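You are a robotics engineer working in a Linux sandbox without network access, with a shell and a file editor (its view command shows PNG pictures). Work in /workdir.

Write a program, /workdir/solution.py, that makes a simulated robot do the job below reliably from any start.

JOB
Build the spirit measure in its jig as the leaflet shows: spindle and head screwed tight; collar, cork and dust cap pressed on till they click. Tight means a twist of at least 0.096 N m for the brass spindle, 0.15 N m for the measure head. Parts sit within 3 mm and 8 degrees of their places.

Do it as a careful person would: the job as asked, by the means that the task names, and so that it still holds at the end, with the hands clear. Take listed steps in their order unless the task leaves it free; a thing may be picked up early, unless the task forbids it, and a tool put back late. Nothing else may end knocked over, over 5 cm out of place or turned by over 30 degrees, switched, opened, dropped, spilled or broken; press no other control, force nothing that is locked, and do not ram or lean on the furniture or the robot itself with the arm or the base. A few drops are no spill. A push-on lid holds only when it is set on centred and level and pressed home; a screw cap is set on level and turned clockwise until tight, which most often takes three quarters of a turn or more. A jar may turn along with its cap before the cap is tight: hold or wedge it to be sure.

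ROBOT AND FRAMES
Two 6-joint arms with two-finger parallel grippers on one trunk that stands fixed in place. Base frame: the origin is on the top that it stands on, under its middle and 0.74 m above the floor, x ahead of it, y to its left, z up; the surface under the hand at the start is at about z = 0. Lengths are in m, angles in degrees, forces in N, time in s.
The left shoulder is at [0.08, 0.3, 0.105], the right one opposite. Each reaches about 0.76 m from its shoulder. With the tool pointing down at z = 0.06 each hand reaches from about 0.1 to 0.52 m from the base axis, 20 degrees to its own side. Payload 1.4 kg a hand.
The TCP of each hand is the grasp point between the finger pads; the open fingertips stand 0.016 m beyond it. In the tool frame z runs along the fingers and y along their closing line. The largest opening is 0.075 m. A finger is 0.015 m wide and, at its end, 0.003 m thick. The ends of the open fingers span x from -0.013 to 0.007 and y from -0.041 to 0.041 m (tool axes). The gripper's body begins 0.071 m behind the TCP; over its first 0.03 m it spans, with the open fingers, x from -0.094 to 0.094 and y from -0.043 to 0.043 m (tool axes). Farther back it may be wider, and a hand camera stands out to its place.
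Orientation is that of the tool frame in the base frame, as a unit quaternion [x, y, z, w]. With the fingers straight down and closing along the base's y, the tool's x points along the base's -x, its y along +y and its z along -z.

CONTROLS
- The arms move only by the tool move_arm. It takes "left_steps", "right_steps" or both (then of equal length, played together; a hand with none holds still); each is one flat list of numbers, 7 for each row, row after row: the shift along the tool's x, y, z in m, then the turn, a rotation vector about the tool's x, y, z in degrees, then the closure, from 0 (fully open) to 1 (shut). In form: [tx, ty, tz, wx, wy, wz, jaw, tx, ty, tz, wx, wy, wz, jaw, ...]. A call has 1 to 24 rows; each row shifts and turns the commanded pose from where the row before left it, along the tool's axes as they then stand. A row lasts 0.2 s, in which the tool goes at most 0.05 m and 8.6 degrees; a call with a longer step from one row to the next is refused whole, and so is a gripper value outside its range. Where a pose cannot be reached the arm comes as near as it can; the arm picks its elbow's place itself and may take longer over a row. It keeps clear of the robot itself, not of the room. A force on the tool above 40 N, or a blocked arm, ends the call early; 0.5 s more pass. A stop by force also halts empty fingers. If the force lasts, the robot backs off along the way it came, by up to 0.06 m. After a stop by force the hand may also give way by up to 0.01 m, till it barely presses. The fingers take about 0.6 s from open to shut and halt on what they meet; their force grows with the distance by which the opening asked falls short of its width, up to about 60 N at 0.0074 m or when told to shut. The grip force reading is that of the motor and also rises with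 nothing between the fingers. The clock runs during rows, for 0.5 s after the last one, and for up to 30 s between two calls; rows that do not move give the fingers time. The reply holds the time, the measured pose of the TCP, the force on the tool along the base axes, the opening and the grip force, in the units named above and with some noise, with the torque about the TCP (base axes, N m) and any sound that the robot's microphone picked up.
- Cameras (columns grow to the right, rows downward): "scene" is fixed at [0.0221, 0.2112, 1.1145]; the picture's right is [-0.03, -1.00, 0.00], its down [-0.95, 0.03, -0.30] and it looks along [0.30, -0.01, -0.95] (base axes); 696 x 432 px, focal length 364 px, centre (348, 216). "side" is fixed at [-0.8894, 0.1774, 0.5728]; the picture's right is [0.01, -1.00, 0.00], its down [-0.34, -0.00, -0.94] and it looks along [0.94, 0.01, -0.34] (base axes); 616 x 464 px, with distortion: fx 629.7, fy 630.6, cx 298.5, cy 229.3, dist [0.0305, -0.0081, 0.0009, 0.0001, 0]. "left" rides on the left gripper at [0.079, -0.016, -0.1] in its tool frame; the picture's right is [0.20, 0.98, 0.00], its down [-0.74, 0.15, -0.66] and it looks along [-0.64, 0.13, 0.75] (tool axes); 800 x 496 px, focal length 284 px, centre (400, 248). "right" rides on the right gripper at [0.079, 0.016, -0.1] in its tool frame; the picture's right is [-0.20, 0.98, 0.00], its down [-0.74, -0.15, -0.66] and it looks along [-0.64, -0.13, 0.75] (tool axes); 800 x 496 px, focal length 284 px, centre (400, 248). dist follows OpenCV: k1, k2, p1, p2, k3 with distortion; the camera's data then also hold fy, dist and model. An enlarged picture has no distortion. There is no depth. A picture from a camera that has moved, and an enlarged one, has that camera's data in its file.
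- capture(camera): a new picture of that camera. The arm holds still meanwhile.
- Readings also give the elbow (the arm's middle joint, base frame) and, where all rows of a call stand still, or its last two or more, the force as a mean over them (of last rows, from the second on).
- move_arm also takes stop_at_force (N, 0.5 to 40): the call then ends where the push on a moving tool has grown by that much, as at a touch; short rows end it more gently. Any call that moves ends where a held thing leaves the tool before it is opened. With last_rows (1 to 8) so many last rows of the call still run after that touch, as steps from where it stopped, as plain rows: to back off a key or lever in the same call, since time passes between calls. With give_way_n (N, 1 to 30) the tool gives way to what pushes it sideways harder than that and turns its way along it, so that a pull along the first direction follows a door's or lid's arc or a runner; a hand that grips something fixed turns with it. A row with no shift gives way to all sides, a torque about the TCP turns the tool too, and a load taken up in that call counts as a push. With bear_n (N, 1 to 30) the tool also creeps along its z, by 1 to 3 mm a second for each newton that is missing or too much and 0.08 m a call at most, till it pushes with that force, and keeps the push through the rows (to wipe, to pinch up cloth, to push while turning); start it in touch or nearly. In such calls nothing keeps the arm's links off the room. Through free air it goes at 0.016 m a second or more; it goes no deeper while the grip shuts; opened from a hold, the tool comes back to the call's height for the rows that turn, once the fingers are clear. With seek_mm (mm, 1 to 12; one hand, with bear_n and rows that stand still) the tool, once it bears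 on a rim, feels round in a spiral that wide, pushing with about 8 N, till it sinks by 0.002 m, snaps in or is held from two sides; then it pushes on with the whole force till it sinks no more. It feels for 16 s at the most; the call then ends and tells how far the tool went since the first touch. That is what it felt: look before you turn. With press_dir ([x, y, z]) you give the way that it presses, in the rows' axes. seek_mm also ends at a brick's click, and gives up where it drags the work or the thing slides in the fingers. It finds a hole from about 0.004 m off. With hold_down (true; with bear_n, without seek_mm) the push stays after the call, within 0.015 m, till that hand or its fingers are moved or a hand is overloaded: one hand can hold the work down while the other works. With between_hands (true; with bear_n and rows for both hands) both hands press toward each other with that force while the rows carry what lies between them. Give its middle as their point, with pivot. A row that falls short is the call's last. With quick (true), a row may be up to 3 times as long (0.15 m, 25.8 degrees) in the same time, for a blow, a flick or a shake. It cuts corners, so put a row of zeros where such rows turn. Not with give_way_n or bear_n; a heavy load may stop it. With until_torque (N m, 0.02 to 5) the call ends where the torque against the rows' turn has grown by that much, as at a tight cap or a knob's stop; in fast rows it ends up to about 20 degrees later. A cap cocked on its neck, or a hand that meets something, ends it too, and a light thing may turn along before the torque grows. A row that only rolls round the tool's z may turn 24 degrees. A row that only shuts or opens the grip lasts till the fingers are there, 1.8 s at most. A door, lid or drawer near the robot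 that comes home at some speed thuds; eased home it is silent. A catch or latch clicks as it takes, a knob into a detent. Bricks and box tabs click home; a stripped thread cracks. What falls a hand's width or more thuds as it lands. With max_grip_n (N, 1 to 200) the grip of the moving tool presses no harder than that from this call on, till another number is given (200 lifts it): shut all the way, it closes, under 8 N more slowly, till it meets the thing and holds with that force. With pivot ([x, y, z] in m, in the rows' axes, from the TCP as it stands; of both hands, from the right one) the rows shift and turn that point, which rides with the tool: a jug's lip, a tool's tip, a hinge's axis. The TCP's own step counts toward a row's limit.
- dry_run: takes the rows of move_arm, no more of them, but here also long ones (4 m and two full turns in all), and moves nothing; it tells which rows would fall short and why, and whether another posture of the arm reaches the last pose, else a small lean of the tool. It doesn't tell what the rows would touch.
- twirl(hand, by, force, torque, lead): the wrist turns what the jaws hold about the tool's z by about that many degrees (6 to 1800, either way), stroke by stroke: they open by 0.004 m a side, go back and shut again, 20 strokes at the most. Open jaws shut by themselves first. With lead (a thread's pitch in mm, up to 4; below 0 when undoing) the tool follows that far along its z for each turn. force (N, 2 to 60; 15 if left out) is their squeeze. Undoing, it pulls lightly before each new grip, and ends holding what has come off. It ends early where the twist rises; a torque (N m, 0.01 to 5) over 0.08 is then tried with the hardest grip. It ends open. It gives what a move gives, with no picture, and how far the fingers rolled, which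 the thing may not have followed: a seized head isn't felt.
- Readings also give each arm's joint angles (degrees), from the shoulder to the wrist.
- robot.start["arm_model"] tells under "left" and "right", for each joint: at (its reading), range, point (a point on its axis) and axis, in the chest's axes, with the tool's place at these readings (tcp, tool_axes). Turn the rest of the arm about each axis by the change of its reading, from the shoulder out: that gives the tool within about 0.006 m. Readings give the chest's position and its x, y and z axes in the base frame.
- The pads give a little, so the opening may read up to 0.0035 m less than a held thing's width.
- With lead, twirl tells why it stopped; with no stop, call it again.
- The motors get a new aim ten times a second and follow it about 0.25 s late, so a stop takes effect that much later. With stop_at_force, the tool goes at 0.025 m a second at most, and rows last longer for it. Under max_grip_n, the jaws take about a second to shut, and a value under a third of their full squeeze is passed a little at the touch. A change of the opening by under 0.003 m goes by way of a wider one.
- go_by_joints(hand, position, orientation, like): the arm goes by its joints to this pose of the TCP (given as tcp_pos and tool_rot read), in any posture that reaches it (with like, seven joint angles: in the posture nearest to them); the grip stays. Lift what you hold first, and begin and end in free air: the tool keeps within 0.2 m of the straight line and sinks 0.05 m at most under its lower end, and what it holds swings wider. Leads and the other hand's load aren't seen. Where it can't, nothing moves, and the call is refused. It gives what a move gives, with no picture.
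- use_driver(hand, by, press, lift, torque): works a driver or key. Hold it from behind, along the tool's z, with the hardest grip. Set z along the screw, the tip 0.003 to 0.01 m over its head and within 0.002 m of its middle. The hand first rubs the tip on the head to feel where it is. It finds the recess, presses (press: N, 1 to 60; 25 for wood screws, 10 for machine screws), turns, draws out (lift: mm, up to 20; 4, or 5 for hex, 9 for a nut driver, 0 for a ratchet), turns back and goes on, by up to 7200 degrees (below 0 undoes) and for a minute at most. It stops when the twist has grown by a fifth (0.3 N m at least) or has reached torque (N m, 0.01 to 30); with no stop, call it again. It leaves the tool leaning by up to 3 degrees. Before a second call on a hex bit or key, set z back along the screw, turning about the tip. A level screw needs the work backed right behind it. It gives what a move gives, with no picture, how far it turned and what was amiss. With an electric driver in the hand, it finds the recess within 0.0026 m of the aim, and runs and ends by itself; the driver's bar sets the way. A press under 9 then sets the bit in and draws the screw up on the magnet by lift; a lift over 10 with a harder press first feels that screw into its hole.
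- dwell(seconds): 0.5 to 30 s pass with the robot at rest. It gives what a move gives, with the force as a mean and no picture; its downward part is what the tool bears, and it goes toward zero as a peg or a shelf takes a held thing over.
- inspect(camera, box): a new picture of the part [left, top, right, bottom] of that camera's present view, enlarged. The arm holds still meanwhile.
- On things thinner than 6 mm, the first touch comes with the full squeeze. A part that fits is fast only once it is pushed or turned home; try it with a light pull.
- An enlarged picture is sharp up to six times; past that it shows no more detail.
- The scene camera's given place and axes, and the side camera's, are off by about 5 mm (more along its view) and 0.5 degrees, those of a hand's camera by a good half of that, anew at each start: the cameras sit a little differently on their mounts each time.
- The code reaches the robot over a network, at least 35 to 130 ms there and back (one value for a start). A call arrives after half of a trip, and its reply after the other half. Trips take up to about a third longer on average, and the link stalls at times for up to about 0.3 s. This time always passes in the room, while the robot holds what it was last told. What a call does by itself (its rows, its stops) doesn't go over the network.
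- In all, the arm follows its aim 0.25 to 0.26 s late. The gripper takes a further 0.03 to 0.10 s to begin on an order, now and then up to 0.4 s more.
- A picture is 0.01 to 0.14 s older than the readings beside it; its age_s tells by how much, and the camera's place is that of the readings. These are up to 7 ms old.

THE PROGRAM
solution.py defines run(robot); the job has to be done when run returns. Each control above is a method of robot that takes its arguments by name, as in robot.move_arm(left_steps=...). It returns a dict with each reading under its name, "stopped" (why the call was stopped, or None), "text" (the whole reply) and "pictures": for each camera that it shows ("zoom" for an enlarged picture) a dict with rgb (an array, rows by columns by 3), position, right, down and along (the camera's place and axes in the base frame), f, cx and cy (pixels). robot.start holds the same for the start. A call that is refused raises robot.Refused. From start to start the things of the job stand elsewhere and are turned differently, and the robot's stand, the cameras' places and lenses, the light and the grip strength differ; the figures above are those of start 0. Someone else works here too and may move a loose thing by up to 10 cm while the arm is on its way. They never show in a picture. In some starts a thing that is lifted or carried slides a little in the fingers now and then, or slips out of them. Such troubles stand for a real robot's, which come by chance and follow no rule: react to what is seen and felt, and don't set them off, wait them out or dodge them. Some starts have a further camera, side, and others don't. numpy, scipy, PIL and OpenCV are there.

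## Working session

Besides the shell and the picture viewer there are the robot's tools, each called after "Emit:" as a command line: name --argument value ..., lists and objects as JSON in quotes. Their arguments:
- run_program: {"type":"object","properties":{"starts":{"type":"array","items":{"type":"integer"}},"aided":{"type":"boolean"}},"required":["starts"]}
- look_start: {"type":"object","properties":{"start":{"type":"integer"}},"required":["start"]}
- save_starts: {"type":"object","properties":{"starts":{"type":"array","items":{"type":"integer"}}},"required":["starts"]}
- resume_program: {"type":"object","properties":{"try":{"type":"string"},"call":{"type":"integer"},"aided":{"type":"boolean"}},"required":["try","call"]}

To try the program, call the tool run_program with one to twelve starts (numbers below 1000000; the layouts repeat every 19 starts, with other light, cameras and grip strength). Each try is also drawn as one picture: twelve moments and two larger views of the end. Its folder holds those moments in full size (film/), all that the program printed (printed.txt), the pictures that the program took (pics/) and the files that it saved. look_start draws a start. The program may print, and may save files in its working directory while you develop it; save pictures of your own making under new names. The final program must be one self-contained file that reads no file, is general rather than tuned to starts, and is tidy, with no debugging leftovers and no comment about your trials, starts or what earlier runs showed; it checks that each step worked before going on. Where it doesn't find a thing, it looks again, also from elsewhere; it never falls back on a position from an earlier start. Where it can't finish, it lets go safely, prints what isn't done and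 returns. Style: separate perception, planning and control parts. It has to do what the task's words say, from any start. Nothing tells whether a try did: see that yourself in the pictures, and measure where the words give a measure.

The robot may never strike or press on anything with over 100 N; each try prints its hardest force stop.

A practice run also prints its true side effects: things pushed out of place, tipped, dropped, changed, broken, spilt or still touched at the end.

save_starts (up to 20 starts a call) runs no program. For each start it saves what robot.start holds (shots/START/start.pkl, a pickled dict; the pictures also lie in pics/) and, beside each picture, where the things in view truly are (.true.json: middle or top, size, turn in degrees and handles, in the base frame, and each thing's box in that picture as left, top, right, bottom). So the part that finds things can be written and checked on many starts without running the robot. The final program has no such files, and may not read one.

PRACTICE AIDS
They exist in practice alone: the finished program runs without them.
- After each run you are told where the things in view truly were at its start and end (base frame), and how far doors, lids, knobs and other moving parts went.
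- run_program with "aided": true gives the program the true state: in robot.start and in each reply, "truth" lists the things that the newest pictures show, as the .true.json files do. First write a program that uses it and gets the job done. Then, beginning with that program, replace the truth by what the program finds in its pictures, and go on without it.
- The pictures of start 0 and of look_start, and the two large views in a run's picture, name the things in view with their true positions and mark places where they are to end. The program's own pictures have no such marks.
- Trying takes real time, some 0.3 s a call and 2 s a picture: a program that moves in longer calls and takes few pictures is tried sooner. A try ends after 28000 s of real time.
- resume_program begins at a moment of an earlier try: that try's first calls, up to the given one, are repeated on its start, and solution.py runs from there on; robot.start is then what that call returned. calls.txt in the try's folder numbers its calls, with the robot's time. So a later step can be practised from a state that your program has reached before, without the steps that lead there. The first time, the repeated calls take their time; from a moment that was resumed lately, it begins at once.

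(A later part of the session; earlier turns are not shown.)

```bash
cd /workdir && cat sol/d_edges.py sol/e_find.py sol/f_jig.py sol/g_calib.py
```

```text
# ======================================================================================
# Perception
# ======================================================================================

def camera_pose(picture):
    u, _, v = np.linalg.svd(np.stack([picture['right'], picture['down'], picture['along']], 1))
    return frame(u @ v, picture['position'])


class View:
    """A picture together with the best known pose of its camera."""

    def __init__(self, picture, pose=None):
        self.rgb = np.asarray(picture['rgb'], np.float32)
        self.focal = picture['f']
        self.centre = np.array([picture['cx'], picture['cy']], float)
        self.size = np.array(self.rgb.shape[1::-1])
        self.pose = camera_pose(picture) if pose is None else pose
        self._tensors = {}

    def showing(self, image):
        """The same view with another picture in it."""
        return View(dict(rgb=image, f=self.focal, cx=self.centre[0], cy=self.centre[1]), self.pose)

    @property
    def eye(self):
        return self.pose[:3, 3]

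    def depths(self, points):
        return (points - self.eye) @ self.pose[:3, 2]

    def pixels(self, points):
        local = (points - self.eye) @ self.pose[:3, :3]
        return local[..., :2] / np.maximum(local[..., 2:], 1e-6) * self.focal + self.centre

    def rays(self, pixels):
        flat = (pixels - self.centre) / self.focal
        return np.concatenate([flat, np.ones_like(flat[..., :1])], -1) @ self.pose[:3, :3].T

    def on_level(self, pixels, height):
        """Where the rays through the pixels meet the level plane at that height."""
        rays = self.rays(pixels)
        return self.eye + rays * (height - self.eye[2]) / np.minimum(rays[..., 2:], -1e-3)

    def shows(self, pixels, margin=2):
        return ((pixels > margin) & (pixels < self.size - margin)).all(-1)

    def edge_strength(self, pixels, normals, blur):
        """The colour step across lines with the given normals; pixels is (line, sample, 2)."""
        blur = round(max(blur, 0.8), 1)
        if blur not in self._tensors:
            soft = cv2.GaussianBlur(self.rgb, (0, 0), blur)
            gx, gy = (cv2.Sobel(soft, cv2.CV_32F, *d) * blur * 0.3 for d in ((1, 0), (0, 1)))
            self._tensors[blur] = np.dstack([(gx * gx - gy * gy).sum(2), (2 * gx * gy).sum(2)])
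        tensor = sample(self._tensors[blur], pixels)
        nx, ny = normals[:, :1], normals[:, 1:]
        return np.sqrt(np.maximum(tensor[..., 0] * (nx * nx - ny * ny) + tensor[..., 1] * 2 * nx * ny, 0))


def sample(image, pixels):
    """The image's values at an array of (row, column, 2) pixel positions; zero outside it."""
    at = np.clip(pixels - 0.5, -9, 9999).astype(np.float32)
    return cv2.remap(image, at[..., 0], at[..., 1], cv2.INTER_LINEAR)


def unhidden(points, eye, bodies):
    """Which points can be seen from the eye past the bodies, given as (shape, pose) pairs."""
    steps = np.cumsum(np.linspace(0.3 * MM, 1.6 * MM, 120))
    marched = points[:, None] + unit(eye - points)[:, None] * steps[:, None]
    seen = np.ones(len(points), bool)
    for shape, pose in bodies:
        seen[seen] = ~shape.contains(apply(inverse(pose), marched[seen])).any(1)
    return seen


class Outline:
    """The visible contours of a body in a view, and how they move with the body's pose."""

    def __init__(self, view, shape, pose, others):
        points, tangents, outward = shape.outline(apply(inverse(pose), view.eye))
        world = apply(pose, points)
        keep = view.shows(view.pixels(world)) & (view.depths(world) > 0.02)
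        keep[keep] = unhidden(world[keep], view.eye, [(shape, pose), *others])
        self.view, self.share = view, keep.mean()
        self.points, self.tangents, self.outward = points[keep], tangents[keep], outward[keep]

    def at(self, pose):
        """Pixels, outward normals and the pixels' change along these with a twist of the body."""
        view = self.view
        world = apply(pose, self.points)
        pixels = view.pixels(world)
        along = unit(view.pixels(apply(pose, self.points + 0.1 * MM * self.tangents)) - pixels)
        normals = along[:, ::-1] * [-1, 1]
        outward = view.pixels(apply(pose, self.points + 0.1 * MM * self.outward)) - pixels
        normals *= np.where((outward * normals).sum(1) < 0, -1, 1)[:, None]
        slope = np.c_[normals * view.focal, -(normals * (pixels - view.centre)).sum(1)]
        slope = slope / view.depths(world)[:, None] @ view.pose[:3, :3].T @ pose[:3, :3]
        return pixels, normals, np.hstack([slope, np.cross(self.points, slope)])


class Fit:
    """A body's pose, its covariance as a twist, and the share of the outline that lies on edges."""

    def __init__(self, pose, covariance, support, points):
        self.pose, self.covariance, self.support, self.points = pose, covariance, support, points

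    @property
    def position(self):
        return self.pose[:3, 3]


def clarity(strength):
    """Edge strength brought to 0..1, so that strong edges do not outvote faint ones."""
    return strength ** 2 / (strength ** 2 + 14.0 ** 2)


def best_shift(view, pixels, normals, reach, step):
    """The shift in the picture, within reach, that lays the outline on the most edges."""
    line = np.arange(-int(reach / step), int(reach / step) + 1) * step
    shifts = np.stack(np.meshgrid(line, line), -1).reshape(-1, 2)
    strength = view.edge_strength(pixels[:, None] + shifts, normals, 0.7 * step)
    score = np.sqrt(clarity(strength) * np.minimum(strength / 60, 1)).mean(0)
    return shifts[np.argmax(score * (1 - 0.15 * (shifts ** 2).sum(1) / reach ** 2))]


def nearest_edges(view, pixels, normals, reach):
    """For each outline point the offset along its normal to the likeliest edge, and its weight."""
    offsets = np.arange(-np.ceil(reach) - 1, np.ceil(reach) + 1.1, 0.5)
    strength = view.edge_strength(pixels[:, None] + normals[:, None] * offsets[:, None], normals,
                                  1.0 if reach < 6 else 1.5)
    before, at, after = strength[:, :-4], strength[:, 2:-2], strength[:, 4:]
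    peak = (at >= strength[:, 1:-3]) & (at > strength[:, 3:-1]) & (at > 4)
    k = np.argmax(peak * np.sqrt(at) * np.exp(-(offsets[2:-2] / reach) ** 2), 1)
    i = np.arange(len(k))
    before, at, after = before[i, k], at[i, k], after[i, k]
    finer = np.clip(0.5 * (before - after) / np.minimum(before - 2 * at + after, -1e-6), -0.5, 0.5)
    return offsets[2:-2][k] + finer, peak[i, k] * clarity(at)


def fit_outline(view, shape, guess, spread, others=(), search=0.0, reach=1.6 * MM, start=None):
    """Moves a body from its guessed pose till its outline lies on the picture's edges.

    spread holds the guess's six standard deviations along and about the body's axes, or their
    covariance. search is how far across the line of sight the whole body is sought from the pose
    where the fit starts, and reach how far each point then looks for its edge.
    """
    prior = np.linalg.inv(spread if np.ndim(spread) == 2 else np.diag(np.square(spread)))
    pose = guess if start is None else start
    scale = view.focal / max(view.depths(pose[:3, 3]), 0.02)
    information, support, outline = prior, 0.0, None
    reaches = ([search] if search else []) + list(np.geomspace(reach, 0.3 * MM, 5 + int(reach / MM / 2)))
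    for stage, reach in enumerate(reaches):
        if stage < 2 or reach > 0.8 * MM:
            outline = Outline(view, shape, pose, others)
        if len(outline.points) < 12:
            return Fit(guess, np.linalg.inv(prior), 0.0, 0)
        pixels, normals, slopes = outline.at(pose)
        if search and stage == 0:
            shift = best_shift(view, pixels, normals, reach * scale, max(1.0, reach * scale / 22, 0.4 * MM * scale))
            offsets, weights, reach = normals @ shift, np.ones(len(pixels)), 6 * MM * scale
        else:
            reach = max(reach * scale, 2.0)
            offsets, weights = nearest_edges(view, pixels, normals, reach)
        off_guess, step = untwist(inverse(guess) @ pose), np.zeros(6)
        noise = max(0.3, reach / 5) ** 2 * max(1.0, len(pixels) / 25)
        for tolerance in (reach, reach / 2, reach / 3):
            robust = weights / (1 + ((offsets - slopes @ step) / tolerance) ** 2) ** 2 / noise
            information = slopes.T @ (slopes * robust[:, None]) + prior
            step = np.linalg.solve(information, slopes.T @ (robust * offsets) - prior @ off_guess)
        pose = pose @ twist(step)
        support = np.mean(weights * (abs(offsets - slopes @ step) < max(1.0, 0.25 * MM * scale)))
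    return Fit(pose, np.linalg.inv(information), support, len(outline.points))


# Colours as log(red / green), log(blue / green) and log brightness, all less the table's: for each
# material one or more rows of three means and three standard deviations.
TABLE_COLOUR = np.array([0.075, -0.15, 5.05])
COLOURS = {
    'table': [(0, 0, 0, .02, .025, .2), (0, 0, -.5, .03, .04, .3)],
    'paper': [(-.02, .09, .2, .02, .025, .18)],
    'blue': [(-.45, .56, -.9, .2, .14, .45)],
    'wood': [(.3, -.25, -.55, .08, .1, .3)],
    'black': [(-.05, .15, -1.7, .06, .07, .45)],
    'steel': [(-.03, .12, -.3, .035, .06, .45)],
    'chrome': [(-.04, .14, -.3, .035, .06, .5)],
    'glass': [(-.12, .1, -.3, .04, .05, .25)],
    'brass': [(.22, -.9, -.6, .1, .35, .45)],
    'yellow': [(.16, -1.1, -.3, .07, .4, .35)],
    'copper': [(.6, -.55, -.6, .2, .3, .45)],
    'cork': [(.25, -.2, -.5, .12, .15, .35)],
    'red': [(1.1, .1, -.8, .3, .15, .3)],
    'green': [(-.8, -.35, -.9, .25, .15, .3)],
}


class Colours:
    """For each pixel of a view, how much it looks like each material rather than like the table."""

    def __init__(self, view, blind=None):
        self.view = view
        self.seen = np.ones(view.rgb.shape[:2], np.float32) if blind is None else 1 - blind.astype(np.float32)
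        light = np.log(cv2.GaussianBlur(view.rgb, (0, 0), 0.7) + 6)
        features = np.dstack([light[..., 0] - light[..., 1], light[..., 2] - light[..., 1], light.mean(2)])
        self.features = features - self._table_colour(features).astype(np.float32)
        self._table = self._density('table')
        self._maps = {'table': self._table / (self._table + 6)}

    def _table_colour(self, features):
        samples = features[::4, ::4][self.seen[::4, ::4] > 0]
        colour = TABLE_COLOUR
        for width in (.06, .05, .04, .03, .02, .02):
            weights = np.exp(-0.5 * (((samples - colour) / [width, width, .3]) ** 2).sum(1))
            colour = (weights @ samples + colour) / (weights.sum() + 1)
        return colour

    def _density(self, material):
        total = 0
        for row in np.array(COLOURS[material], np.float32):
            distance = (((self.features - row[:3]) / row[3:]) ** 2).sum(2)
            total = total + (1 + distance / 12) ** -7.5 / (15.7 * row[3:].prod() * len(COLOURS[material]))
        return total

    def likeness(self, material):
        if material not in self._maps:
            density = self._density(material)
            self._maps[material] = density / (density + 0.5 * self._table + 0.1 + 0.003 * density.max())
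        return self._maps[material]


def level_grid(half_x, half_y, height, step):
    x, y = np.meshgrid(np.linspace(-half_x, half_x, int(2 * half_x / step) + 1),
                       np.linspace(-half_y, half_y, int(2 * half_y / step) + 1))
    return np.stack([x.ravel(), y.ravel(), np.full(x.size, height)], 1)


def level_border(half_x, half_y, height, step):
    grid = level_grid(half_x, half_y, height, step)
    return grid[(abs(grid[:, 0]) > half_x - 1e-6) | (abs(grid[:, 1]) > half_y - 1e-6)]


def leaflet_face(across, up):
    """Points of the leaflet's leaning board; across in metres, up as a share of its height."""
    across, up = (a.ravel() for a in np.meshgrid(across, up))
    return np.stack([across, -0.09 + 0.16 * up, 0.26 * up], 1)


# A pattern lists (points, material, weight, level): a point adds weight * (likeness - level).
JIG_PATTERN = [(level_grid(.061, .036, .004, .017), 'blue', 1.0, .5),
               (level_border(.072, .047, .004, .014), 'blue', -0.7, .0),
               (level_border(.08, .055, 0, .02), 'table', 0.7, .6)]
LEAFLET_PATTERN = [(leaflet_face(np.linspace(-.2, .2, 11), np.linspace(.33, .95, 6)), 'paper', 1.0, .3),
                   (leaflet_face(np.linspace(-.2, .06, 8), [.04, .18]), 'paper', 1.0, .3),
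                   (leaflet_face([.09, .103, .167, .18], [.06, .13, .2]), 'blue', 2.0, .2),
                   (leaflet_face([-.225, .225], np.linspace(.05, .95, 8)), 'paper', -0.5, .0),
                   (level_grid(.2, 0, 0, .04) + [0, -.107, 0], 'table', 1.5, .6)]
REST_PATTERN = [(level_grid(.072, 0, .01, .006) + [0, side * .011, 0], 'wood', 1.0, .2) for side in (-1, 1)] + \
               [(level_grid(0, .027, .004, .006) + [side * .068, 0, 0], 'wood', 1.0, .2) for side in (-1, 1)]


def pattern_scores(sights, pattern, places):
    """How well the pattern matches at each (x, y, yaw), as a share of a perfect match in one view."""
    cos, sin = np.cos(places[:, 2:]), np.sin(places[:, 2:])
    scores, perfect = np.zeros(len(places)), 0.0
    for points, material, weight, level in pattern:
        x, y, z = points.T
        perfect += len(points) * max(weight, 0) * (1 - level)
        for colours in sights:
            gain = (colours.likeness(material) - level) * colours.seen * weight
            for k in range(0, len(places), 8000):
                part = slice(k, k + 8000)
                world = np.stack(np.broadcast_arrays(places[part, :1] + cos[part] * x - sin[part] * y,
                                                     places[part, 1:2] + sin[part] * x + cos[part] * y, z), -1)
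                scores[part] += sample(gain, colours.view.pixels(world)).sum(1)
    return scores / perfect


def find_pattern(sights, pattern, spots, yaws, step):
    """The best level pose of a pattern near any of the spots, and its score."""
    if not len(spots):
        return None, 0.0
    places = np.c_[np.repeat(spots[:, :2], len(yaws), 0), np.tile(yaws, len(spots))]
    best = places[np.argmax(pattern_scores(sights, pattern, places))]
    around = np.stack(np.meshgrid(*[np.arange(-2, 3)] * 3), -1).reshape(-1, 3) * [step, step, yaws[1] - yaws[0]]
    for size in (0.5, 0.25, 0.25, 0.12, 0.06):
        places = best + around * size
        scores = pattern_scores(sights, pattern, places)
        best = places[np.argmax(scores)]
    return upright([best[0], best[1], 0], best[2]), scores.max()


def work_area(step, around=None, reach=None):
    """A grid over the part of the table where things may stand, or over a disc of it."""
    if around is None:
        return level_grid(0.46, 0.78, 0, step) + [0.4, 0, 0]
    grid = level_grid(reach, reach, 0, step)
    return grid[np.linalg.norm(grid, axis=1) <= reach] + [around[0], around[1], 0]


def spots_showing(sights, materials, spots, height, radius):
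    """Those spots that have one of the materials within the radius in some view."""
    keep = np.zeros(len(spots), bool)
    for colours in sights:
        view = colours.view
        like = np.max([colours.likeness(m) for m in materials], 0) * colours.seen
        distance = cv2.distanceTransform((like < 0.6).astype(np.uint8), cv2.DIST_L2, 3)
        points = spots + UP * height
        pixels = view.pixels(points)
        inside = view.shows(pixels) & (view.depths(points) > 0.03)
        column, row = pixels[inside].astype(int).T
        keep[inside] |= distance[row, column] <= radius * view.focal / view.depths(points[inside])
    return spots[keep]


def find_jig(sights, around=None, reach=None):
    spots = spots_showing(sights, ['blue'], work_area(8 * MM, around, reach), 10 * MM, 8 * MM)
    pose, score = find_pattern(sights, JIG_PATTERN, spots, np.arange(0, 180, 10) * DEG, 8 * MM)
    return pose if score > 0.45 else None


def find_leaflet(sights, jig):
    """The leaflet, which stands beyond the jig and faces it."""
    away = jig[:3, 1] * np.sign(jig[:3, 1] @ jig[:3, 3])
    spots = work_area(15 * MM, jig[:3, 3] + 0.33 * away, 0.22)
    yaws = np.arctan2(-away[0], away[1]) + np.arange(-25, 26, 5) * DEG
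    pose, score = find_pattern(sights, LEAFLET_PATTERN, spots, yaws, 15 * MM)
    return pose if score > 0.12 else None


def find_rest(sights, around=None, reach=None):
    spots = spots_showing(sights, ['wood'], work_area(6 * MM, around, reach), 10 * MM, 14 * MM)
    pose, score = find_pattern(sights, REST_PATTERN, spots, np.arange(0, 180, 6) * DEG, 6 * MM)
    return pose if score > 0.25 else None


def fit_jig(view, guess, others, doubt):
    """The jig's pose in a hand camera's view, from a guess that may be off by doubt."""
    red, _, blue = np.moveaxis(cv2.GaussianBlur(view.rgb, (0, 0), 1.0), 2, 0)
    blueness = np.clip(((blue - red) / (blue + red + 8) + 0.05) / 0.3, 0, 1)
    plate = np.vstack([level_border(*Jig.HALF, z, 0.04) for z in (0, Jig.THICKNESS)])
    coarse, scale = 4, view.focal / view.depths(guess[:3, 3])
    pad = int(doubt * scale / coarse) + 1
    small = cv2.resize(blueness, None, fx=1 / coarse, fy=1 / coarse, interpolation=cv2.INTER_AREA)
    stencil = np.zeros_like(small)
    cv2.fillConvexPoly(stencil, cv2.convexHull((view.pixels(apply(guess, plate)) / coarse).astype(np.int32)), 1)
    match = cv2.matchTemplate(np.pad(small - 0.4, pad), stencil, cv2.TM_CCORR)
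    shift = (np.array(cv2.minMaxLoc(match)[3]) - pad) * coarse / scale
    spread = np.repeat([doubt / 2, doubt / 0.6], 3)
    fit = fit_outline(view.showing(np.dstack([blueness * 120] * 3)), Jig(), guess, spread, others,
                      reach=doubt / 4, start=shifted(guess, view.pose[:3, :2] @ shift))
    return fit_outline(view, Jig(), guess, spread, others, reach=1.0 * MM, start=fit.pose)


class Calibration:
    """Where the hands truly are, learned from the pictures that their cameras take of the jig.

    A true joint angle is the motor's plus an offset, a bend under the arm's weight and a play that
    depends on the way the joint last turned. A small twist of the tool takes up the rest.
    """
    EXPECTED = np.r_[np.zeros(6), np.array([0, .05, .06, .4, .4, 0, -.15, 0, 0, -.1, -.15, -.15]) * DEG, np.zeros(6)]
    SPREAD = np.r_[np.array([3, 3, 3, 3, 3, 5, .01, .04, .06, .35, .3, .01, .12, .03, .03, .1, .12, .12]) * DEG,
                   np.full(3, 0.8 * MM), np.full(3, 0.25 * DEG)]
    JOINT_NOISE = np.array([.08, .04, .04, .12, .12, .15]) * DEG

    def __init__(self):
        self.values = {hand: self.EXPECTED.copy() for hand in SIDES}
        self.jig = self._first_jig = None
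        self._sightings = []

    def set_rough_jig(self, pose):
        self.jig = self._first_jig = pose

    def count(self, hand):
        return sum(sighting[0] == hand for sighting in self._sightings)

    def play(self, hand):
        return self.values[hand][12:18]

    def _correction(self, hand, joints, sense):
        values = self.values[hand]
        return values[:6] + values[6:12] * Chain(hand, joints).gravity_torques() + values[12:18] * sense

    def chain(self, hand, joints, sense):
        chain = Chain(hand, joints + self._correction(hand, joints, sense))
        chain.tool = chain.tool @ twist(self.values[hand][18:])
        return chain

    def motor_joints(self, hand, pose):
        """The motor angles for a true tool pose, or None if the arm cannot take it."""
        true = joints_for(hand, pose @ inverse(twist(self.values[hand][18:])))
        if true is None:
            return None
        joints = true - self._correction(hand, true - self.values[hand][:6], 0.0)
        return joints if np.all((joints > LOWEST) & (joints < HIGHEST)) else None

    def learn(self, hand, joints, sense, fit):
        """Takes in a fit of the jig that was made with the arm at these motor angles."""
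        seen = inverse(self.chain(hand, joints, sense).tool) @ fit.pose
        self._sightings.append((hand, joints, sense, seen, fit.covariance))
        for _ in range(3):
            self._improve()

    def _improve(self):
        hands, size = list(SIDES), len(self.EXPECTED)
        jig_off = np.r_[(self.jig - self._first_jig)[:2, 3], wrap(yaw_of(self.jig) - yaw_of(self._first_jig))]
        weights = np.r_[self.SPREAD, self.SPREAD, 8 * MM, 8 * MM, 1.5 * DEG] ** -2
        information = np.diag(weights)
        pull = -weights * np.concatenate([self.values[hand] - self.EXPECTED for hand in hands] + [jig_off])
        turn = np.kron(np.eye(2), self.jig[:3, :3])
        for hand, joints, sense, seen, covariance in self._sightings:
            chain = self.chain(hand, joints, sense)
            placed = chain.tool @ seen
            miss = turn @ untwist(inverse(self.jig) @ placed)
            by_joint, axes = chain.jacobian(placed[:3, 3]), chain.tool[:3, :3]
            by_tool = np.block([[axes, np.cross(axes.T, placed[:3, 3] - chain.tool[:3, 3]).T], [0 * axes, axes]])
            slopes, first = np.zeros((6, len(weights))), hands.index(hand) * size
            slopes[:, first:first + size] = np.hstack([by_joint, by_joint * chain.gravity_torques(),
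                                                       by_joint * sense, by_tool])
            slopes[[0, 1, 5], [-3, -2, -1]] = -1
            weight = np.linalg.inv(2 * turn @ covariance @ turn.T + by_joint * self.JOINT_NOISE ** 2 @ by_joint.T
                                   + np.diag(np.repeat([0.15 * MM, 0.05 * DEG], 3) ** 2))
            information += slopes.T @ weight @ slopes
            pull -= slopes.T @ weight @ miss
        step = np.linalg.solve(information, pull)
        for k, hand in enumerate(hands):
            self.values[hand] = self.values[hand] + step[k * size:(k + 1) * size]
        self.jig = upright(self.jig[:3, 3] + [step[-3], step[-2], 0], yaw_of(self.jig) + step[-1])
```

```bash
cd /workdir && cat sol/h_plan.py sol/j_arm.py sol/l_survey.py
```

```text
# ======================================================================================
# Planning
# ======================================================================================

def hand_spheres(hand, opening):
    """Spheres (x, y, z, radius) in the tool frame that cover the fingers, the gripper and its camera."""
    spheres = []
    for back in np.array([0, 8, 16, 24, 33, 42, 51, 60, 68, 80]) * MM:
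        width, thickness = (np.interp(back, Fingers.BACK, v) for v in (Fingers.WIDTH, Fingers.THICKNESS))
        radius = min(thickness / 2, 8 * MM)
        for x in np.linspace(radius, width - radius, int(width / max(7 * MM, 1.5 * radius)) + 2):
            for y in {radius, thickness - radius}:
                spheres += [(Fingers.EDGE - x, side * (opening / 2 + y), FINGERTIP - radius - back, radius)
                            for side in (-1, 1)]
    spheres += [(x, y, -.088, .018) for x in np.linspace(-.09, .005, 5) for y in (-.035, 0, .035)]
    spheres += [(-.044, 0, z, .045) for z in (-.12, -.15)] + [(-.044, 0, z, .058) for z in (-.18, -.23)]
    spheres += [(x, -.016 * SIDES[hand], -.103, r) for x, r in ((.08, .02), (.05, .012), (.02, .012))]
    return np.array(spheres)


def load_spheres(shape, pose):
    """Spheres that cover a held part, whose pose is given in the tool frame."""
    around = np.array([rot_z(a)[:, 0] for a in np.arange(8) * np.pi / 4])
    points = [around * (shape.radius - 3 * MM) + UP * 3 * MM, [UP * (shape.height - 3 * MM)]]
    if shape.bar is not None:
        points.append([[x, 0, 3 * MM] for x in np.linspace(-1, 1, 9) * shape.extent])
    points = apply(pose, np.vstack(points))
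    return np.c_[points, np.full(len(points), 3 * MM)]


def link_spheres(chain):
    """Spheres that cover the upper arm and the forearm."""
    t = np.linspace(0, 1, 7)[:, None]
    points = np.vstack([chain.points[k] + (chain.points[k + 1] - chain.points[k]) * t for k in (1, 2)])
    return np.c_[points, np.repeat([.045, .06], 7)]


def moved_spheres(pose, spheres):
    return np.c_[apply(pose, spheres[:, :3]), spheres[:, 3]]


def outside(*excess):
    """The distance from a box-like body, given how far a point is beyond each pair of its faces."""
    excess = np.array(excess)
    return np.linalg.norm(np.maximum(excess, 0), axis=0) + np.minimum(excess.max(0), 0)


def box_distance(points, pose, half_x, half_y, top):
    x, y, z = apply(inverse(pose), points).T
    return outside(abs(x) - half_x, abs(y) - half_y, z - top)


def part_distance(points, shape, pose):
    x, y, z = apply(inverse(pose), points).T
    foot = shape.corners[shape.corners[:, 0] > 0.85 * shape.radius, 1].max()
    stem = shape.corners[shape.corners[:, 1] >= min(foot + 1 * MM, shape.height), 0].max()
    radial = np.hypot(x, y)
    distance = np.minimum(outside(radial - shape.radius, z - foot, -z), outside(radial - stem, z - shape.height, -z))
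    if shape.bar is not None:
        distance = np.minimum(distance, box_distance(points, pose, shape.bar[0], shape.bar[1], shape.bar[3]))
    return distance


class Room:
    """What stands where, and how far a set of spheres keeps from it."""
    FAR = 0.04

    def __init__(self, calibration):
        self.calibration = calibration
        self.leaflet = self.rest = None
        self.loose = {}
        self.built = {}
        self.arms = {}

    @property
    def jig(self):
        return self.calibration.jig

    def bodies(self, ignore=()):
        """The (shape, pose) of every part that is loose or in the jig."""
        poses = {**self.loose, **{name: self.jig @ pose for name, pose in self.built.items()}}
        return [(SHAPES[name], pose) for name, pose in poses.items() if name not in ignore]

    def distances(self, spheres, ignore=()):
        """For each sphere its distance from the nearest thing that stands on the table."""
        points = spheres[:, :3]
        found = [np.full(len(points), 1.0), np.hypot(points[:, 0], points[:, 1]) - 0.055]
        found += [box_distance(points, upright(arm_base(hand) * [1, 1, 0]), .04, .105, .01) for hand in SIDES]
        if self.leaflet is not None:
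            x, y, z = apply(inverse(self.leaflet), points).T
            found += [outside(abs(x) - 0.225, (-0.1 - y) * 0.852 + z * 0.524, z - 0.27), 0.13 - y]
        if self.jig is not None and 'jig' not in ignore:
            found += [box_distance(points, self.jig, *Jig.HALF, Jig.BOLT[2]),
                      box_distance(points, self.jig, *Jig.BLOCK[:2], Jig.LUG_TOP)]
        if self.rest is not None and 'rest' not in ignore:
            found.append(box_distance(points, self.rest, .077, .032, REST_HEIGHT))
        low, high = points.min(0) - 0.17, points.max(0) + 0.17
        found += [part_distance(points, shape, pose) for shape, pose in self.bodies(ignore)
                  if np.all((pose[:3, 3] > low) & (pose[:3, 3] < high + 0.05))]
        return np.min(found, 0) - spheres[:, 3]

    def clearance(self, hand, pose, spheres, ignore=()):
        """How far the arm keeps from everything with its tool at the pose; -1 if out of reach."""
        joints = self.calibration.motor_joints(hand, pose)
        if joints is None:
            return -1.0
        links, tool = link_spheres(Chain(hand, joints)), moved_spheres(pose, spheres)
        bulk = tool[tool[:, 3] > 7 * MM]
        found = [self.distances(np.vstack([tool, links[8:]]), ignore).min(), self.FAR,
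                 2 * (bulk[:, 2] - bulk[:, 3]).min(),
                 gap(bulk, np.vstack([links[:5], np.r_[arm_base(hand) * [1, 1, .4], .05]]))]
        found += [gap(np.vstack([bulk, links]), other) - 0.02 for name, other in self.arms.items() if name != hand]
        return min(found)


def gap(some, others):
    """The least distance between two sets of spheres."""
    return (np.linalg.norm(some[:, None, :3] - others[:, :3], axis=2) - some[:, 3:] - others[:, 3]).min()


def stance_of(hand, pose):
    """A tool pose as distance and bearing from the arm's base, height, turn off that bearing, and tilt."""
    x, y, _ = pose[:3, 3] - arm_base(hand)
    heading, tilt = heading_and_tilt(pose)
    bearing = np.arctan2(y, x)
    return np.array([np.hypot(x, y), bearing, pose[2, 3], wrap(heading - bearing), tilt])


def pose_of(hand, stance):
    distance, bearing, height, turn, tilt = stance
    position = arm_base(hand) * [1, 1, 0] + rot_z(bearing)[:, 0] * distance + UP * height
    return tool_pose(position, bearing + turn, tilt)


def stance_path(hand, stances, step=32 * MM, turn=6 * DEG):
    """Poses through the stances in steps that fit into one row each."""
    poses = []
    for a, b in zip(stances, stances[1:]):
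        distance, bearing, height, twisting, tilt = b - a
        length = np.linalg.norm([distance, bearing * max(a[0], b[0]), height])
        count = int(np.ceil(max(length / step, np.hypot(bearing + twisting, tilt) / turn) - 0.02))
        poses += [pose_of(hand, a + (b - a) * k / count) for k in range(1, count + 1)]
    return poses


def straight_path(start, goal, step):
    move = untwist(inverse(start) @ goal)
    count = max(1, int(np.ceil(max(np.linalg.norm(move[:3]) / step, np.linalg.norm(move[3:]) / (5 * DEG)))))
    return [start @ twist(move * k / count) for k in range(1, count + 1)]


def raised(room, hand, stance, height, distance):
    """The nearest stance within reach that is at least that high and at most that far out."""
    for nearer in (0, .03, .06, .1):
        for straighten in (1, .5, 0):
            for more_tilt in np.arange(0, 56, 5) * DEG:
                other = np.array([min(stance[0], distance) - nearer, stance[1], max(stance[2], height),
                                  stance[3] * straighten, stance[4] + more_tilt])
                joints = room.calibration.motor_joints(hand, pose_of(hand, other))
                if joints is not None and joints[3] < 81 * DEG and joints[2] > 28 * DEG:
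                    return other
    return stance


def plan_route(room, hand, start, goal, spheres):
    """Poses that lead through free air from the start to the goal, as low and direct as is safe."""
    a, b = stance_of(hand, start), stance_of(hand, goal)
    at_start, at_goal = (room.clearance(hand, pose_of(hand, s), spheres) for s in (a, b))
    best, best_margin = None, -12 * MM
    for height, distance in ((0, 9), (.1, 9), (.125, 9), (.15, 9), (.1, .3), (.18, 9), (.15, .3), (.21, 9),
                             (.15, .22), (.24, 9), (.21, .3), (.24, .22), (.3, .3)):
        via = [raised(room, hand, s, h, d) for s, h, d in
               ((a, height, 9), (a, height, distance), (b, height, distance), (b, height, 9))] if height else []
        poses, margin = stance_path(hand, [a, *via, b]) or [goal], 1.0
        for pose, following in zip(poses, poses[1:] + [goal]):
            for probe in (pose, pose @ twist(untwist(inverse(pose) @ following) / 2)):
                wanted = min(20 * MM, *(least - 2 * MM + 0.3 * np.linalg.norm((probe - end)[:3, 3])
                                        for least, end in ((at_start, start), (at_goal, goal))))
                margin = min(margin, room.clearance(hand, probe, spheres) - wanted)
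            if margin <= best_margin:
                break
        if margin >= 0:
            return poses
        if margin > best_margin:
            best, best_margin = poses, margin
    if best is None:
        raise Failure(f'the {hand} hand has no free way')
    return best


def parking_pose(room, hand):
    """A folded pose, turned away from the other arm as far as the room allows."""
    spheres = hand_spheres(hand, FULL_OPENING)
    poses = [pose_of(hand, [.2, SIDES[hand] * bearing * DEG, .13, 0, 0]) for bearing in (75, 55, 95, 35, 15, -5)]
    return max(poses, key=lambda pose: room.clearance(hand, pose, spheres))


def viewing_poses(room, hand, target, ranges):
    """Free poses whose tool points at the target from one of the ranges."""
    spheres, bearing = hand_spheres(hand, FULL_OPENING), stance_of(hand, frame(None, target))[1]
    poses = [tool_pose(target, bearing + turn * DEG, tilt * DEG) @ frame(None, -UP * distance)
             for turn in (0, -25, 25, -50, 50, -75, 75) for tilt in (0, 15, 30, 45, 58) for distance in ranges]
    return [pose for pose in poses if pose[2, 3] > 0.11 and room.clearance(hand, pose, spheres) > 0.035]


def calibration_poses(room, hand, count):
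    """Views of the jig from postures that differ as much as they can."""
    poses = viewing_poses(room, hand, room.jig[:3, 3], (.12, .15, .19, .24, .3))
    if not poses:
        return []
    joints = np.array([room.calibration.motor_joints(hand, pose) for pose in poses]) * [1.5, 1, 1, 1, 1, .6]
    distances = np.array([np.linalg.norm((pose - room.jig)[:3, 3]) for pose in poses])
    chosen = [int(np.argmin(abs(joints[:, 4]) + abs(joints[:, 5]) + 8 * abs(distances - 0.17)))]
    while len(chosen) < min(count, len(poses)):
        novelty = np.linalg.norm(joints[:, None] - joints[chosen], axis=2).min(1)
        chosen.append(int(np.argmax(novelty / (0.1 + distances))))
    return [poses[k] for k in chosen[:1] + sorted(chosen[1:], key=lambda k: joints[k, 5])]


# ======================================================================================
# Control
# ======================================================================================

class Arm:
    """One arm, moved in true poses. It leads its sticky joints by as much as they trail."""
    PULSE_GAIN = 0.65

    def __init__(self, robot, hand, room):
        self.robot, self.hand, self.room, self.calibration = robot, hand, room, room.calibration
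        self.joints, self.sense = read_joints(hand, robot.start), np.zeros(6)
        self.load = None
        self.drag = np.array([[-.4, -1.5, -1.3, -1.1, -1.1, -1.1], [.4, 1.1, .7, 1.1, 1.1, 1.1]]) * DEG
        self.stick = np.array([[-.5, -1.8, -1.4, -1.1, -1.1, -1.1], [.5, 1.3, .7, 1.1, 1.1, 1.1]]) * DEG
        self.command, self.closure = self.joints.copy(), 0.0
        self._commanded_pose = read_pose(hand, robot.start)
        picture = robot.start['pictures'][hand]
        self._given_mount = inverse(Chain(hand, self.joints).tool) @ camera_pose(picture)
        self.mount, self._lens = self._given_mount, picture
        self._take(robot.start)

    # ---- state

    @property
    def chain(self):
        return self.calibration.chain(self.hand, self.joints, self.sense)

    @property
    def pose(self):
        return self.chain.tool

    @property
    def fingers(self):
        return Fingers(self.opening), self.pose

    def spheres(self, opening=None):
        spheres = hand_spheres(self.hand, self.opening if opening is None else opening)
        return spheres if self.load is None else np.vstack([spheres, load_spheres(*self.load)])

    def _note_joints(self, joints):
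        self.sense, self.joints = sense_after(self.sense, joints - self.joints), joints

    def _take(self, reading):
        self.reading, self.opening = reading, reading[self.hand + '_gripper_width']
        self._note_joints(read_joints(self.hand, reading))
        chain = self.chain
        tool = moved_spheres(chain.tool, hand_spheres(self.hand, self.opening))
        self.room.arms[self.hand] = np.vstack([tool[tool[:, 3] > 7 * MM], link_spheres(chain)])

    # ---- pictures

    def look(self, points=None, margin=10 * MM):
        """A picture of the hand's camera, enlarged round the points if there are any."""
        if points is None:
            picture = self.robot.capture(camera=self.hand)['pictures'][self.hand]
        else:
            wide = View(self._lens, self.pose @ self.mount)
            picture = self.robot.inspect(camera=self.hand, box=zoom_box(wide, points, margin))['pictures']['zoom']
        self._note_joints(joints_for(self.hand, camera_pose(picture) @ inverse(self._given_mount)))
        return View(picture, self.pose @ self.mount)

    # ---- rows

    def play(self, commands, **options):
        """Plays one row for each set of commanded motor angles; False if that was stopped early."""
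        rows, pose = [], self._commanded_pose
        for joints in commands:
            goal = Chain(self.hand, joints).tool
            move = untwist(inverse(pose) @ goal)
            count = int(max(np.linalg.norm(move[:3]) / 0.048, np.linalg.norm(move[3:]) / (8.2 * DEG))) + 1
            for following in [pose @ twist(move * k / count) for k in range(1, count + 1)]:
                step = np.round(untwist(inverse(pose) @ following), 9)
                rows.append(([*step[:3], *np.degrees(step[3:]), self.closure], following))
                pose = following
        self.command, self.heard = commands[-1], ''
        for first in range(0, len(rows), 24):
            steps = [float(value) for row, _ in rows[first:first + 24] for value in row]
            self._take(self.robot.move_arm(**{self.hand + '_steps': steps}, **options))
            self._commanded_pose = rows[first:first + 24][-1][1]
            self.heard += self.reading['text']
            if self.reading['stopped']:
                self.resume()
                return False
        return True

    def resume(self):
        """Commands the pose where the arm stands, after a call that left the command unknown."""
        self.command = self.joints + self.drag.mean(0)
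        pose = Chain(self.hand, self.command).tool
        self._take(self.robot.go_by_joints(
            hand=self.hand, position=pose[:3, 3].tolist(), like=self.reading[self.hand + '_joint angles'],
            orientation=Rotation.from_matrix(pose[:3, :3]).as_quat().tolist()))
        self._commanded_pose = pose

    def set_opening(self, opening):
        """Sets the opening that the next rows ask for."""
        self.closure = float(np.clip(1 - opening / FULL_OPENING, 0, 1))

    def hold_still(self, rows=1, **options):
        return self.play([self.command] * rows, **options)

    def open_to(self, opening):
        self.set_opening(opening)
        self.hold_still()

    def shut(self, force):
        self.set_opening(0)
        self.hold_still(2, max_grip_n=force)

    # ---- moves

    def _lead(self, table, way):
        """The command's lead over joints that turn the given way, from -1 through 0 to 1."""
        return table.mean(0) + way * (table[1] - table[0]) / 2

    def joints_along(self, poses):
        """The motor angles from here through the poses, and the way that each joint last turns."""
        path, sense = [self.joints], self.sense
        for pose in poses:
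            joints = self.calibration.motor_joints(self.hand, pose)
            if joints is None:
                raise Failure(f'the {self.hand} hand cannot reach that far')
            play = self.calibration.play(self.hand)
            sense = sense_after(sense, joints - play * sense - path[-1])
            path.append(joints - play * sense)
        return np.array(path), sense

    def follow(self, poses, free=True, **options):
        """Goes through the poses, one row each, and comes to rest at the last."""
        path, sense = self.joints_along(poses)
        path = np.vstack([path[:-1], path[-1] + 0.3 * (path[-2] - path[-1]), path[-1]])
        way = np.clip(np.diff(path, axis=0) / (0.04 * DEG), -1, 1)
        commands = path[1:] + self._lead(self.drag, way)
        done = self.play([*commands, commands[-1], path[-1] + self._lead(self.drag, 0)], **options)
        if done:
            self.sense = sense
        if done and free:
            for k in np.flatnonzero(abs(path[-1] - path[max(0, len(path) - 6)]) > 1.5 * DEG):
                if abs(way[-1, k]) == 1:
                    self.drag[int(way[-1, k] > 0), k] += 0.3 * np.clip(path[-1, k] - self.joints[k], -DEG, DEG)
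        return done

    def travel(self, goal):
        """Goes to the goal by a free way."""
        return self.follow(plan_route(self.room, self.hand, self.pose, goal, self.spheres()))

    def slide(self, goal, step=12 * MM, **options):
        """Goes to the goal in a straight line."""
        return self.follow(straight_path(self.pose, goal, step), **options)

    def nudge(self, change, learn=True):
        """Turns joints by small angles with a short pulse, which friction does not swallow."""
        start, way = self.joints, np.sign(change) * (abs(change) > 0.06 * DEG)
        excess = np.minimum(abs(change) / self.PULSE_GAIN, abs(change) + 0.5 * DEG)
        pulse = start + self._lead(self.stick, way) + way * excess
        done = self.play([pulse, pulse, start + change * abs(way) + self._lead(self.stick, 0)])
        if done and learn:
            for k in np.flatnonzero(way):
                short = np.clip(start[k] + change[k] - self.joints[k], -0.4 * DEG, 0.4 * DEG)
                self.stick[int(way[k] > 0), k] += 0.6 * short
        return done

    def correction(self, goal, point, slack=1.0 * DEG):
        """The joint changes that take a point of the tool to where it is in the goal pose.

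        Few joints are used where the orientation allows it, since each one that moves adds scatter.
        """
        chain = self.chain
        here = apply(chain.tool, point)
        miss = np.r_[apply(goal, point) - here, untwist(goal @ inverse(chain.tool))[3:]]
        jacobian = chain.jacobian(here)
        for used in ([3, 4], [1, 3, 4], [1, 3, 4, 5], [0, 1, 3, 4, 5], [1, 2, 3, 4, 5]):
            weights = np.repeat([1 / (0.1 * MM), 1 / slack], 3)
            change = np.zeros(6)
            change[used] = np.linalg.lstsq(jacobian[:, used] * weights[:, None], miss * weights, rcond=None)[0]
            left = miss - jacobian @ change
            if np.linalg.norm(left[:3]) < 0.5 * MM and np.linalg.norm(left[3:]) < slack:
                break
        else:
            change = np.linalg.solve(jacobian.T @ jacobian + 1e-7 * np.eye(6), jacobian.T @ miss)
        way = np.sign(change) * (abs(change) > 0.08 * DEG)
        return change - self.calibration.play(self.hand) * (way - self.sense) * abs(way) * 0.5


def sense_after(sense, turn):
    """Where joints stand in their play, from -1 to 1, after the motors have turned."""
    return np.clip(sense + turn / (0.2 * DEG) * (abs(turn) > 0.05 * DEG), -1, 1)


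def zoom_box(view, points, margin):
    """The part of a view, in its own proportions, that holds the points and a margin round them."""
    points = np.reshape(points, (-1, 3))
    pixels = np.clip(view.pixels(points), 0, view.size)
    room = margin * view.focal / max(view.depths(points).min(), 0.05)
    share = np.clip(((np.ptp(pixels, axis=0) + 2 * room) / view.size).max(), 1 / 5.9, 0.95)
    half = view.size * share / 2
    middle = np.clip((pixels.min(0) + pixels.max(0)) / 2, half, view.size - half)
    return [int(round(v)) for v in (*(middle - half), *(middle + half))]


def blind_spots(view, groups):
    """The pixels of a view that are covered by groups of spheres."""
    mask = np.zeros(view.rgb.shape[:2], np.uint8)
    for spheres in groups:
        depths = view.depths(spheres[:, :3])
        for (x, y), depth, radius in zip(view.pixels(spheres[:, :3]), depths, spheres[:, 3]):
            if depth > 2 * radius and max(abs(x), abs(y)) < 9999:
                cv2.circle(mask, (int(x), int(y)), int(view.focal * radius / depth) + 2, 1, -1)
    return mask


def finger_mask(view, arm):
    """The pixels of a hand camera's view that its own fingers cover."""
    mask = np.zeros(view.rgb.shape[:2], np.uint8)
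    for side in (-1, 1):
        sections = [[(Fingers.EDGE - x, side * (arm.opening / 2 + y), Fingers.TIP - back)
                     for x in (0, width) for y in (0, thickness)]
                    for back, width, thickness in zip(Fingers.BACK, Fingers.WIDTH, Fingers.THICKNESS)]
        for lower, upper in zip(sections, sections[1:]):
            pixels = view.pixels(apply(arm.pose, lower + upper))
            cv2.fillConvexPoly(mask, cv2.convexHull(pixels.astype(np.int32)), 1)
    return cv2.dilate(mask, np.ones((5, 5), np.uint8))


class Lookout:
    """Takes the pictures from which the room and the arms' errors are learned."""
    JIG_CORNERS = level_border(.065, .04, .005, .065)

    def __init__(self, robot, room, arms):
        self.robot, self.room, self.arms = robot, room, arms

    def hand_sight(self, arm, points=None, margin=10 * MM):
        view = arm.look(points, margin)
        return Colours(view, finger_mask(view, arm))

    def scene_sight(self, zoom=1):
        """The scene camera's view, pieced together from enlarged tiles over the work area."""
        view = View(self.robot.capture(camera='scene')['pictures']['scene'])
        if zoom > 1:
            width, height = view.size
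            mosaic = cv2.resize(view.rgb, None, fx=zoom, fy=zoom, interpolation=cv2.INTER_CUBIC)
            wanted = view.pixels(work_area(0.04, self.room.jig[:3, 3], 0.48))
            for column, row in sorted({tuple(tile) for tile in (wanted[view.shows(wanted)] * zoom // view.size).astype(int)}):
                box = [int(v) // zoom for v in (column * width, row * height, (column + 1) * width, (row + 1) * height)]
                tile = self.robot.inspect(camera='scene', box=box)['pictures']['zoom']
                scale = view.focal * zoom / tile['f']
                x, y = view.centre * zoom - np.array([tile['cx'], tile['cy']]) * scale + (scale - 1) / 2
                cv2.warpAffine(np.asarray(tile['rgb'], np.float32), np.array([[scale, 0, x], [0, scale, y]]),
                               mosaic.shape[1::-1], mosaic, cv2.INTER_LINEAR, cv2.BORDER_TRANSPARENT)
            view = View(dict(rgb=mosaic, f=view.focal * zoom, cx=view.centre[0] * zoom, cy=view.centre[1] * zoom), view.pose)
        return Colours(view, blind_spots(view, [spheres * [1, 1, 1, 0.8] for spheres in self.room.arms.values()]))

    def measure_mount(self, arm):
        """Finds where the hand's camera sits from how it sees the fingers."""
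        tool, spread = inverse(arm.mount), np.repeat([3 * MM, 0.3 * DEG], 3)
        for opening in (FULL_OPENING, 20 * MM, 45 * MM):
            arm.open_to(opening)
            tips = apply(arm.pose, [(0, y * (opening / 2 + 10 * MM), z) for y in (-1, 1) for z in (-.025, .015)])
            view, edges = arm.look(tips), FingerEdges(arm.opening)
            fit = fit_outline(view, edges, view.pose @ tool, spread, search=8 * MM)
            fit = fit_outline(view, edges, view.pose @ tool, spread, start=fit.pose)
            note('mount', arm.hand, fit.support, untwist(arm._given_mount @ inverse(view.pose) @ fit.pose) * 1000, view=view, bodies=[(edges, fit.pose)])
            if fit.support > 0.45:
                tool, spread = inverse(view.pose) @ fit.pose, fit.covariance * 1.5
                arm.mount = inverse(tool)
        return np.ndim(spread) == 2

    def sight_jig(self, arm):
        """Takes a picture of the jig and learns from it; False if the jig was not made out."""
        room, calibration = self.room, self.room.calibration
        first = calibration.count(arm.hand) == 0
        sight = self.hand_sight(arm, apply(room.jig, self.JIG_CORNERS), 45 * MM if first else 18 * MM)
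        rough = find_jig([sight], room.jig[:3, 3], 0.08 if first else 0.04)
        if rough is None:
            return False
        rough = upright(rough[:3, 3], yaw_of(room.jig) + wrap(yaw_of(rough) - yaw_of(room.jig), np.pi))
        others, spread = [arm.fingers, *room.bodies()], np.repeat([20 * MM, 5 * DEG], 3)
        blue = sight.view.showing(np.dstack([sight.likeness('blue') * 150] * 3))
        fit = fit_outline(blue, Jig(), rough, spread, others, reach=10 * MM)
        fit = fit_outline(sight.view, Jig(), rough, spread, others, start=fit.pose)
        note('jig', arm.hand, fit.support, untwist(inverse(room.jig) @ fit.pose) * np.repeat([1000, 1 / DEG], 3), view=sight.view, bodies=[(Jig(), fit.pose)])
        if fit.support < 0.5:
            return False
        calibration.learn(arm.hand, arm.joints, arm.sense, fit)
        return True

    def calibrate(self, arm):
        measured = False
        for count in (4, 8):
            for pose in calibration_poses(self.room, arm.hand, count):
                arm.travel(pose)
                measured = measured or self.measure_mount(arm)
                if measured:
                    self.sight_jig(arm)
                if self.room.calibration.count(arm.hand) >= 4:
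                    return
        if self.room.calibration.count(arm.hand) < 2:
            raise Failure(f'the {arm.hand} hand could not find its bearings on the jig')

    def park(self, arm):
        arm.travel(parking_pose(self.room, arm.hand))

    def find_fixtures(self, sights):
        room = self.room
        jig = find_jig(sights)
        if jig is not None:
            room.calibration.set_rough_jig(jig)
            room.leaflet = find_leaflet(sights, jig)
```

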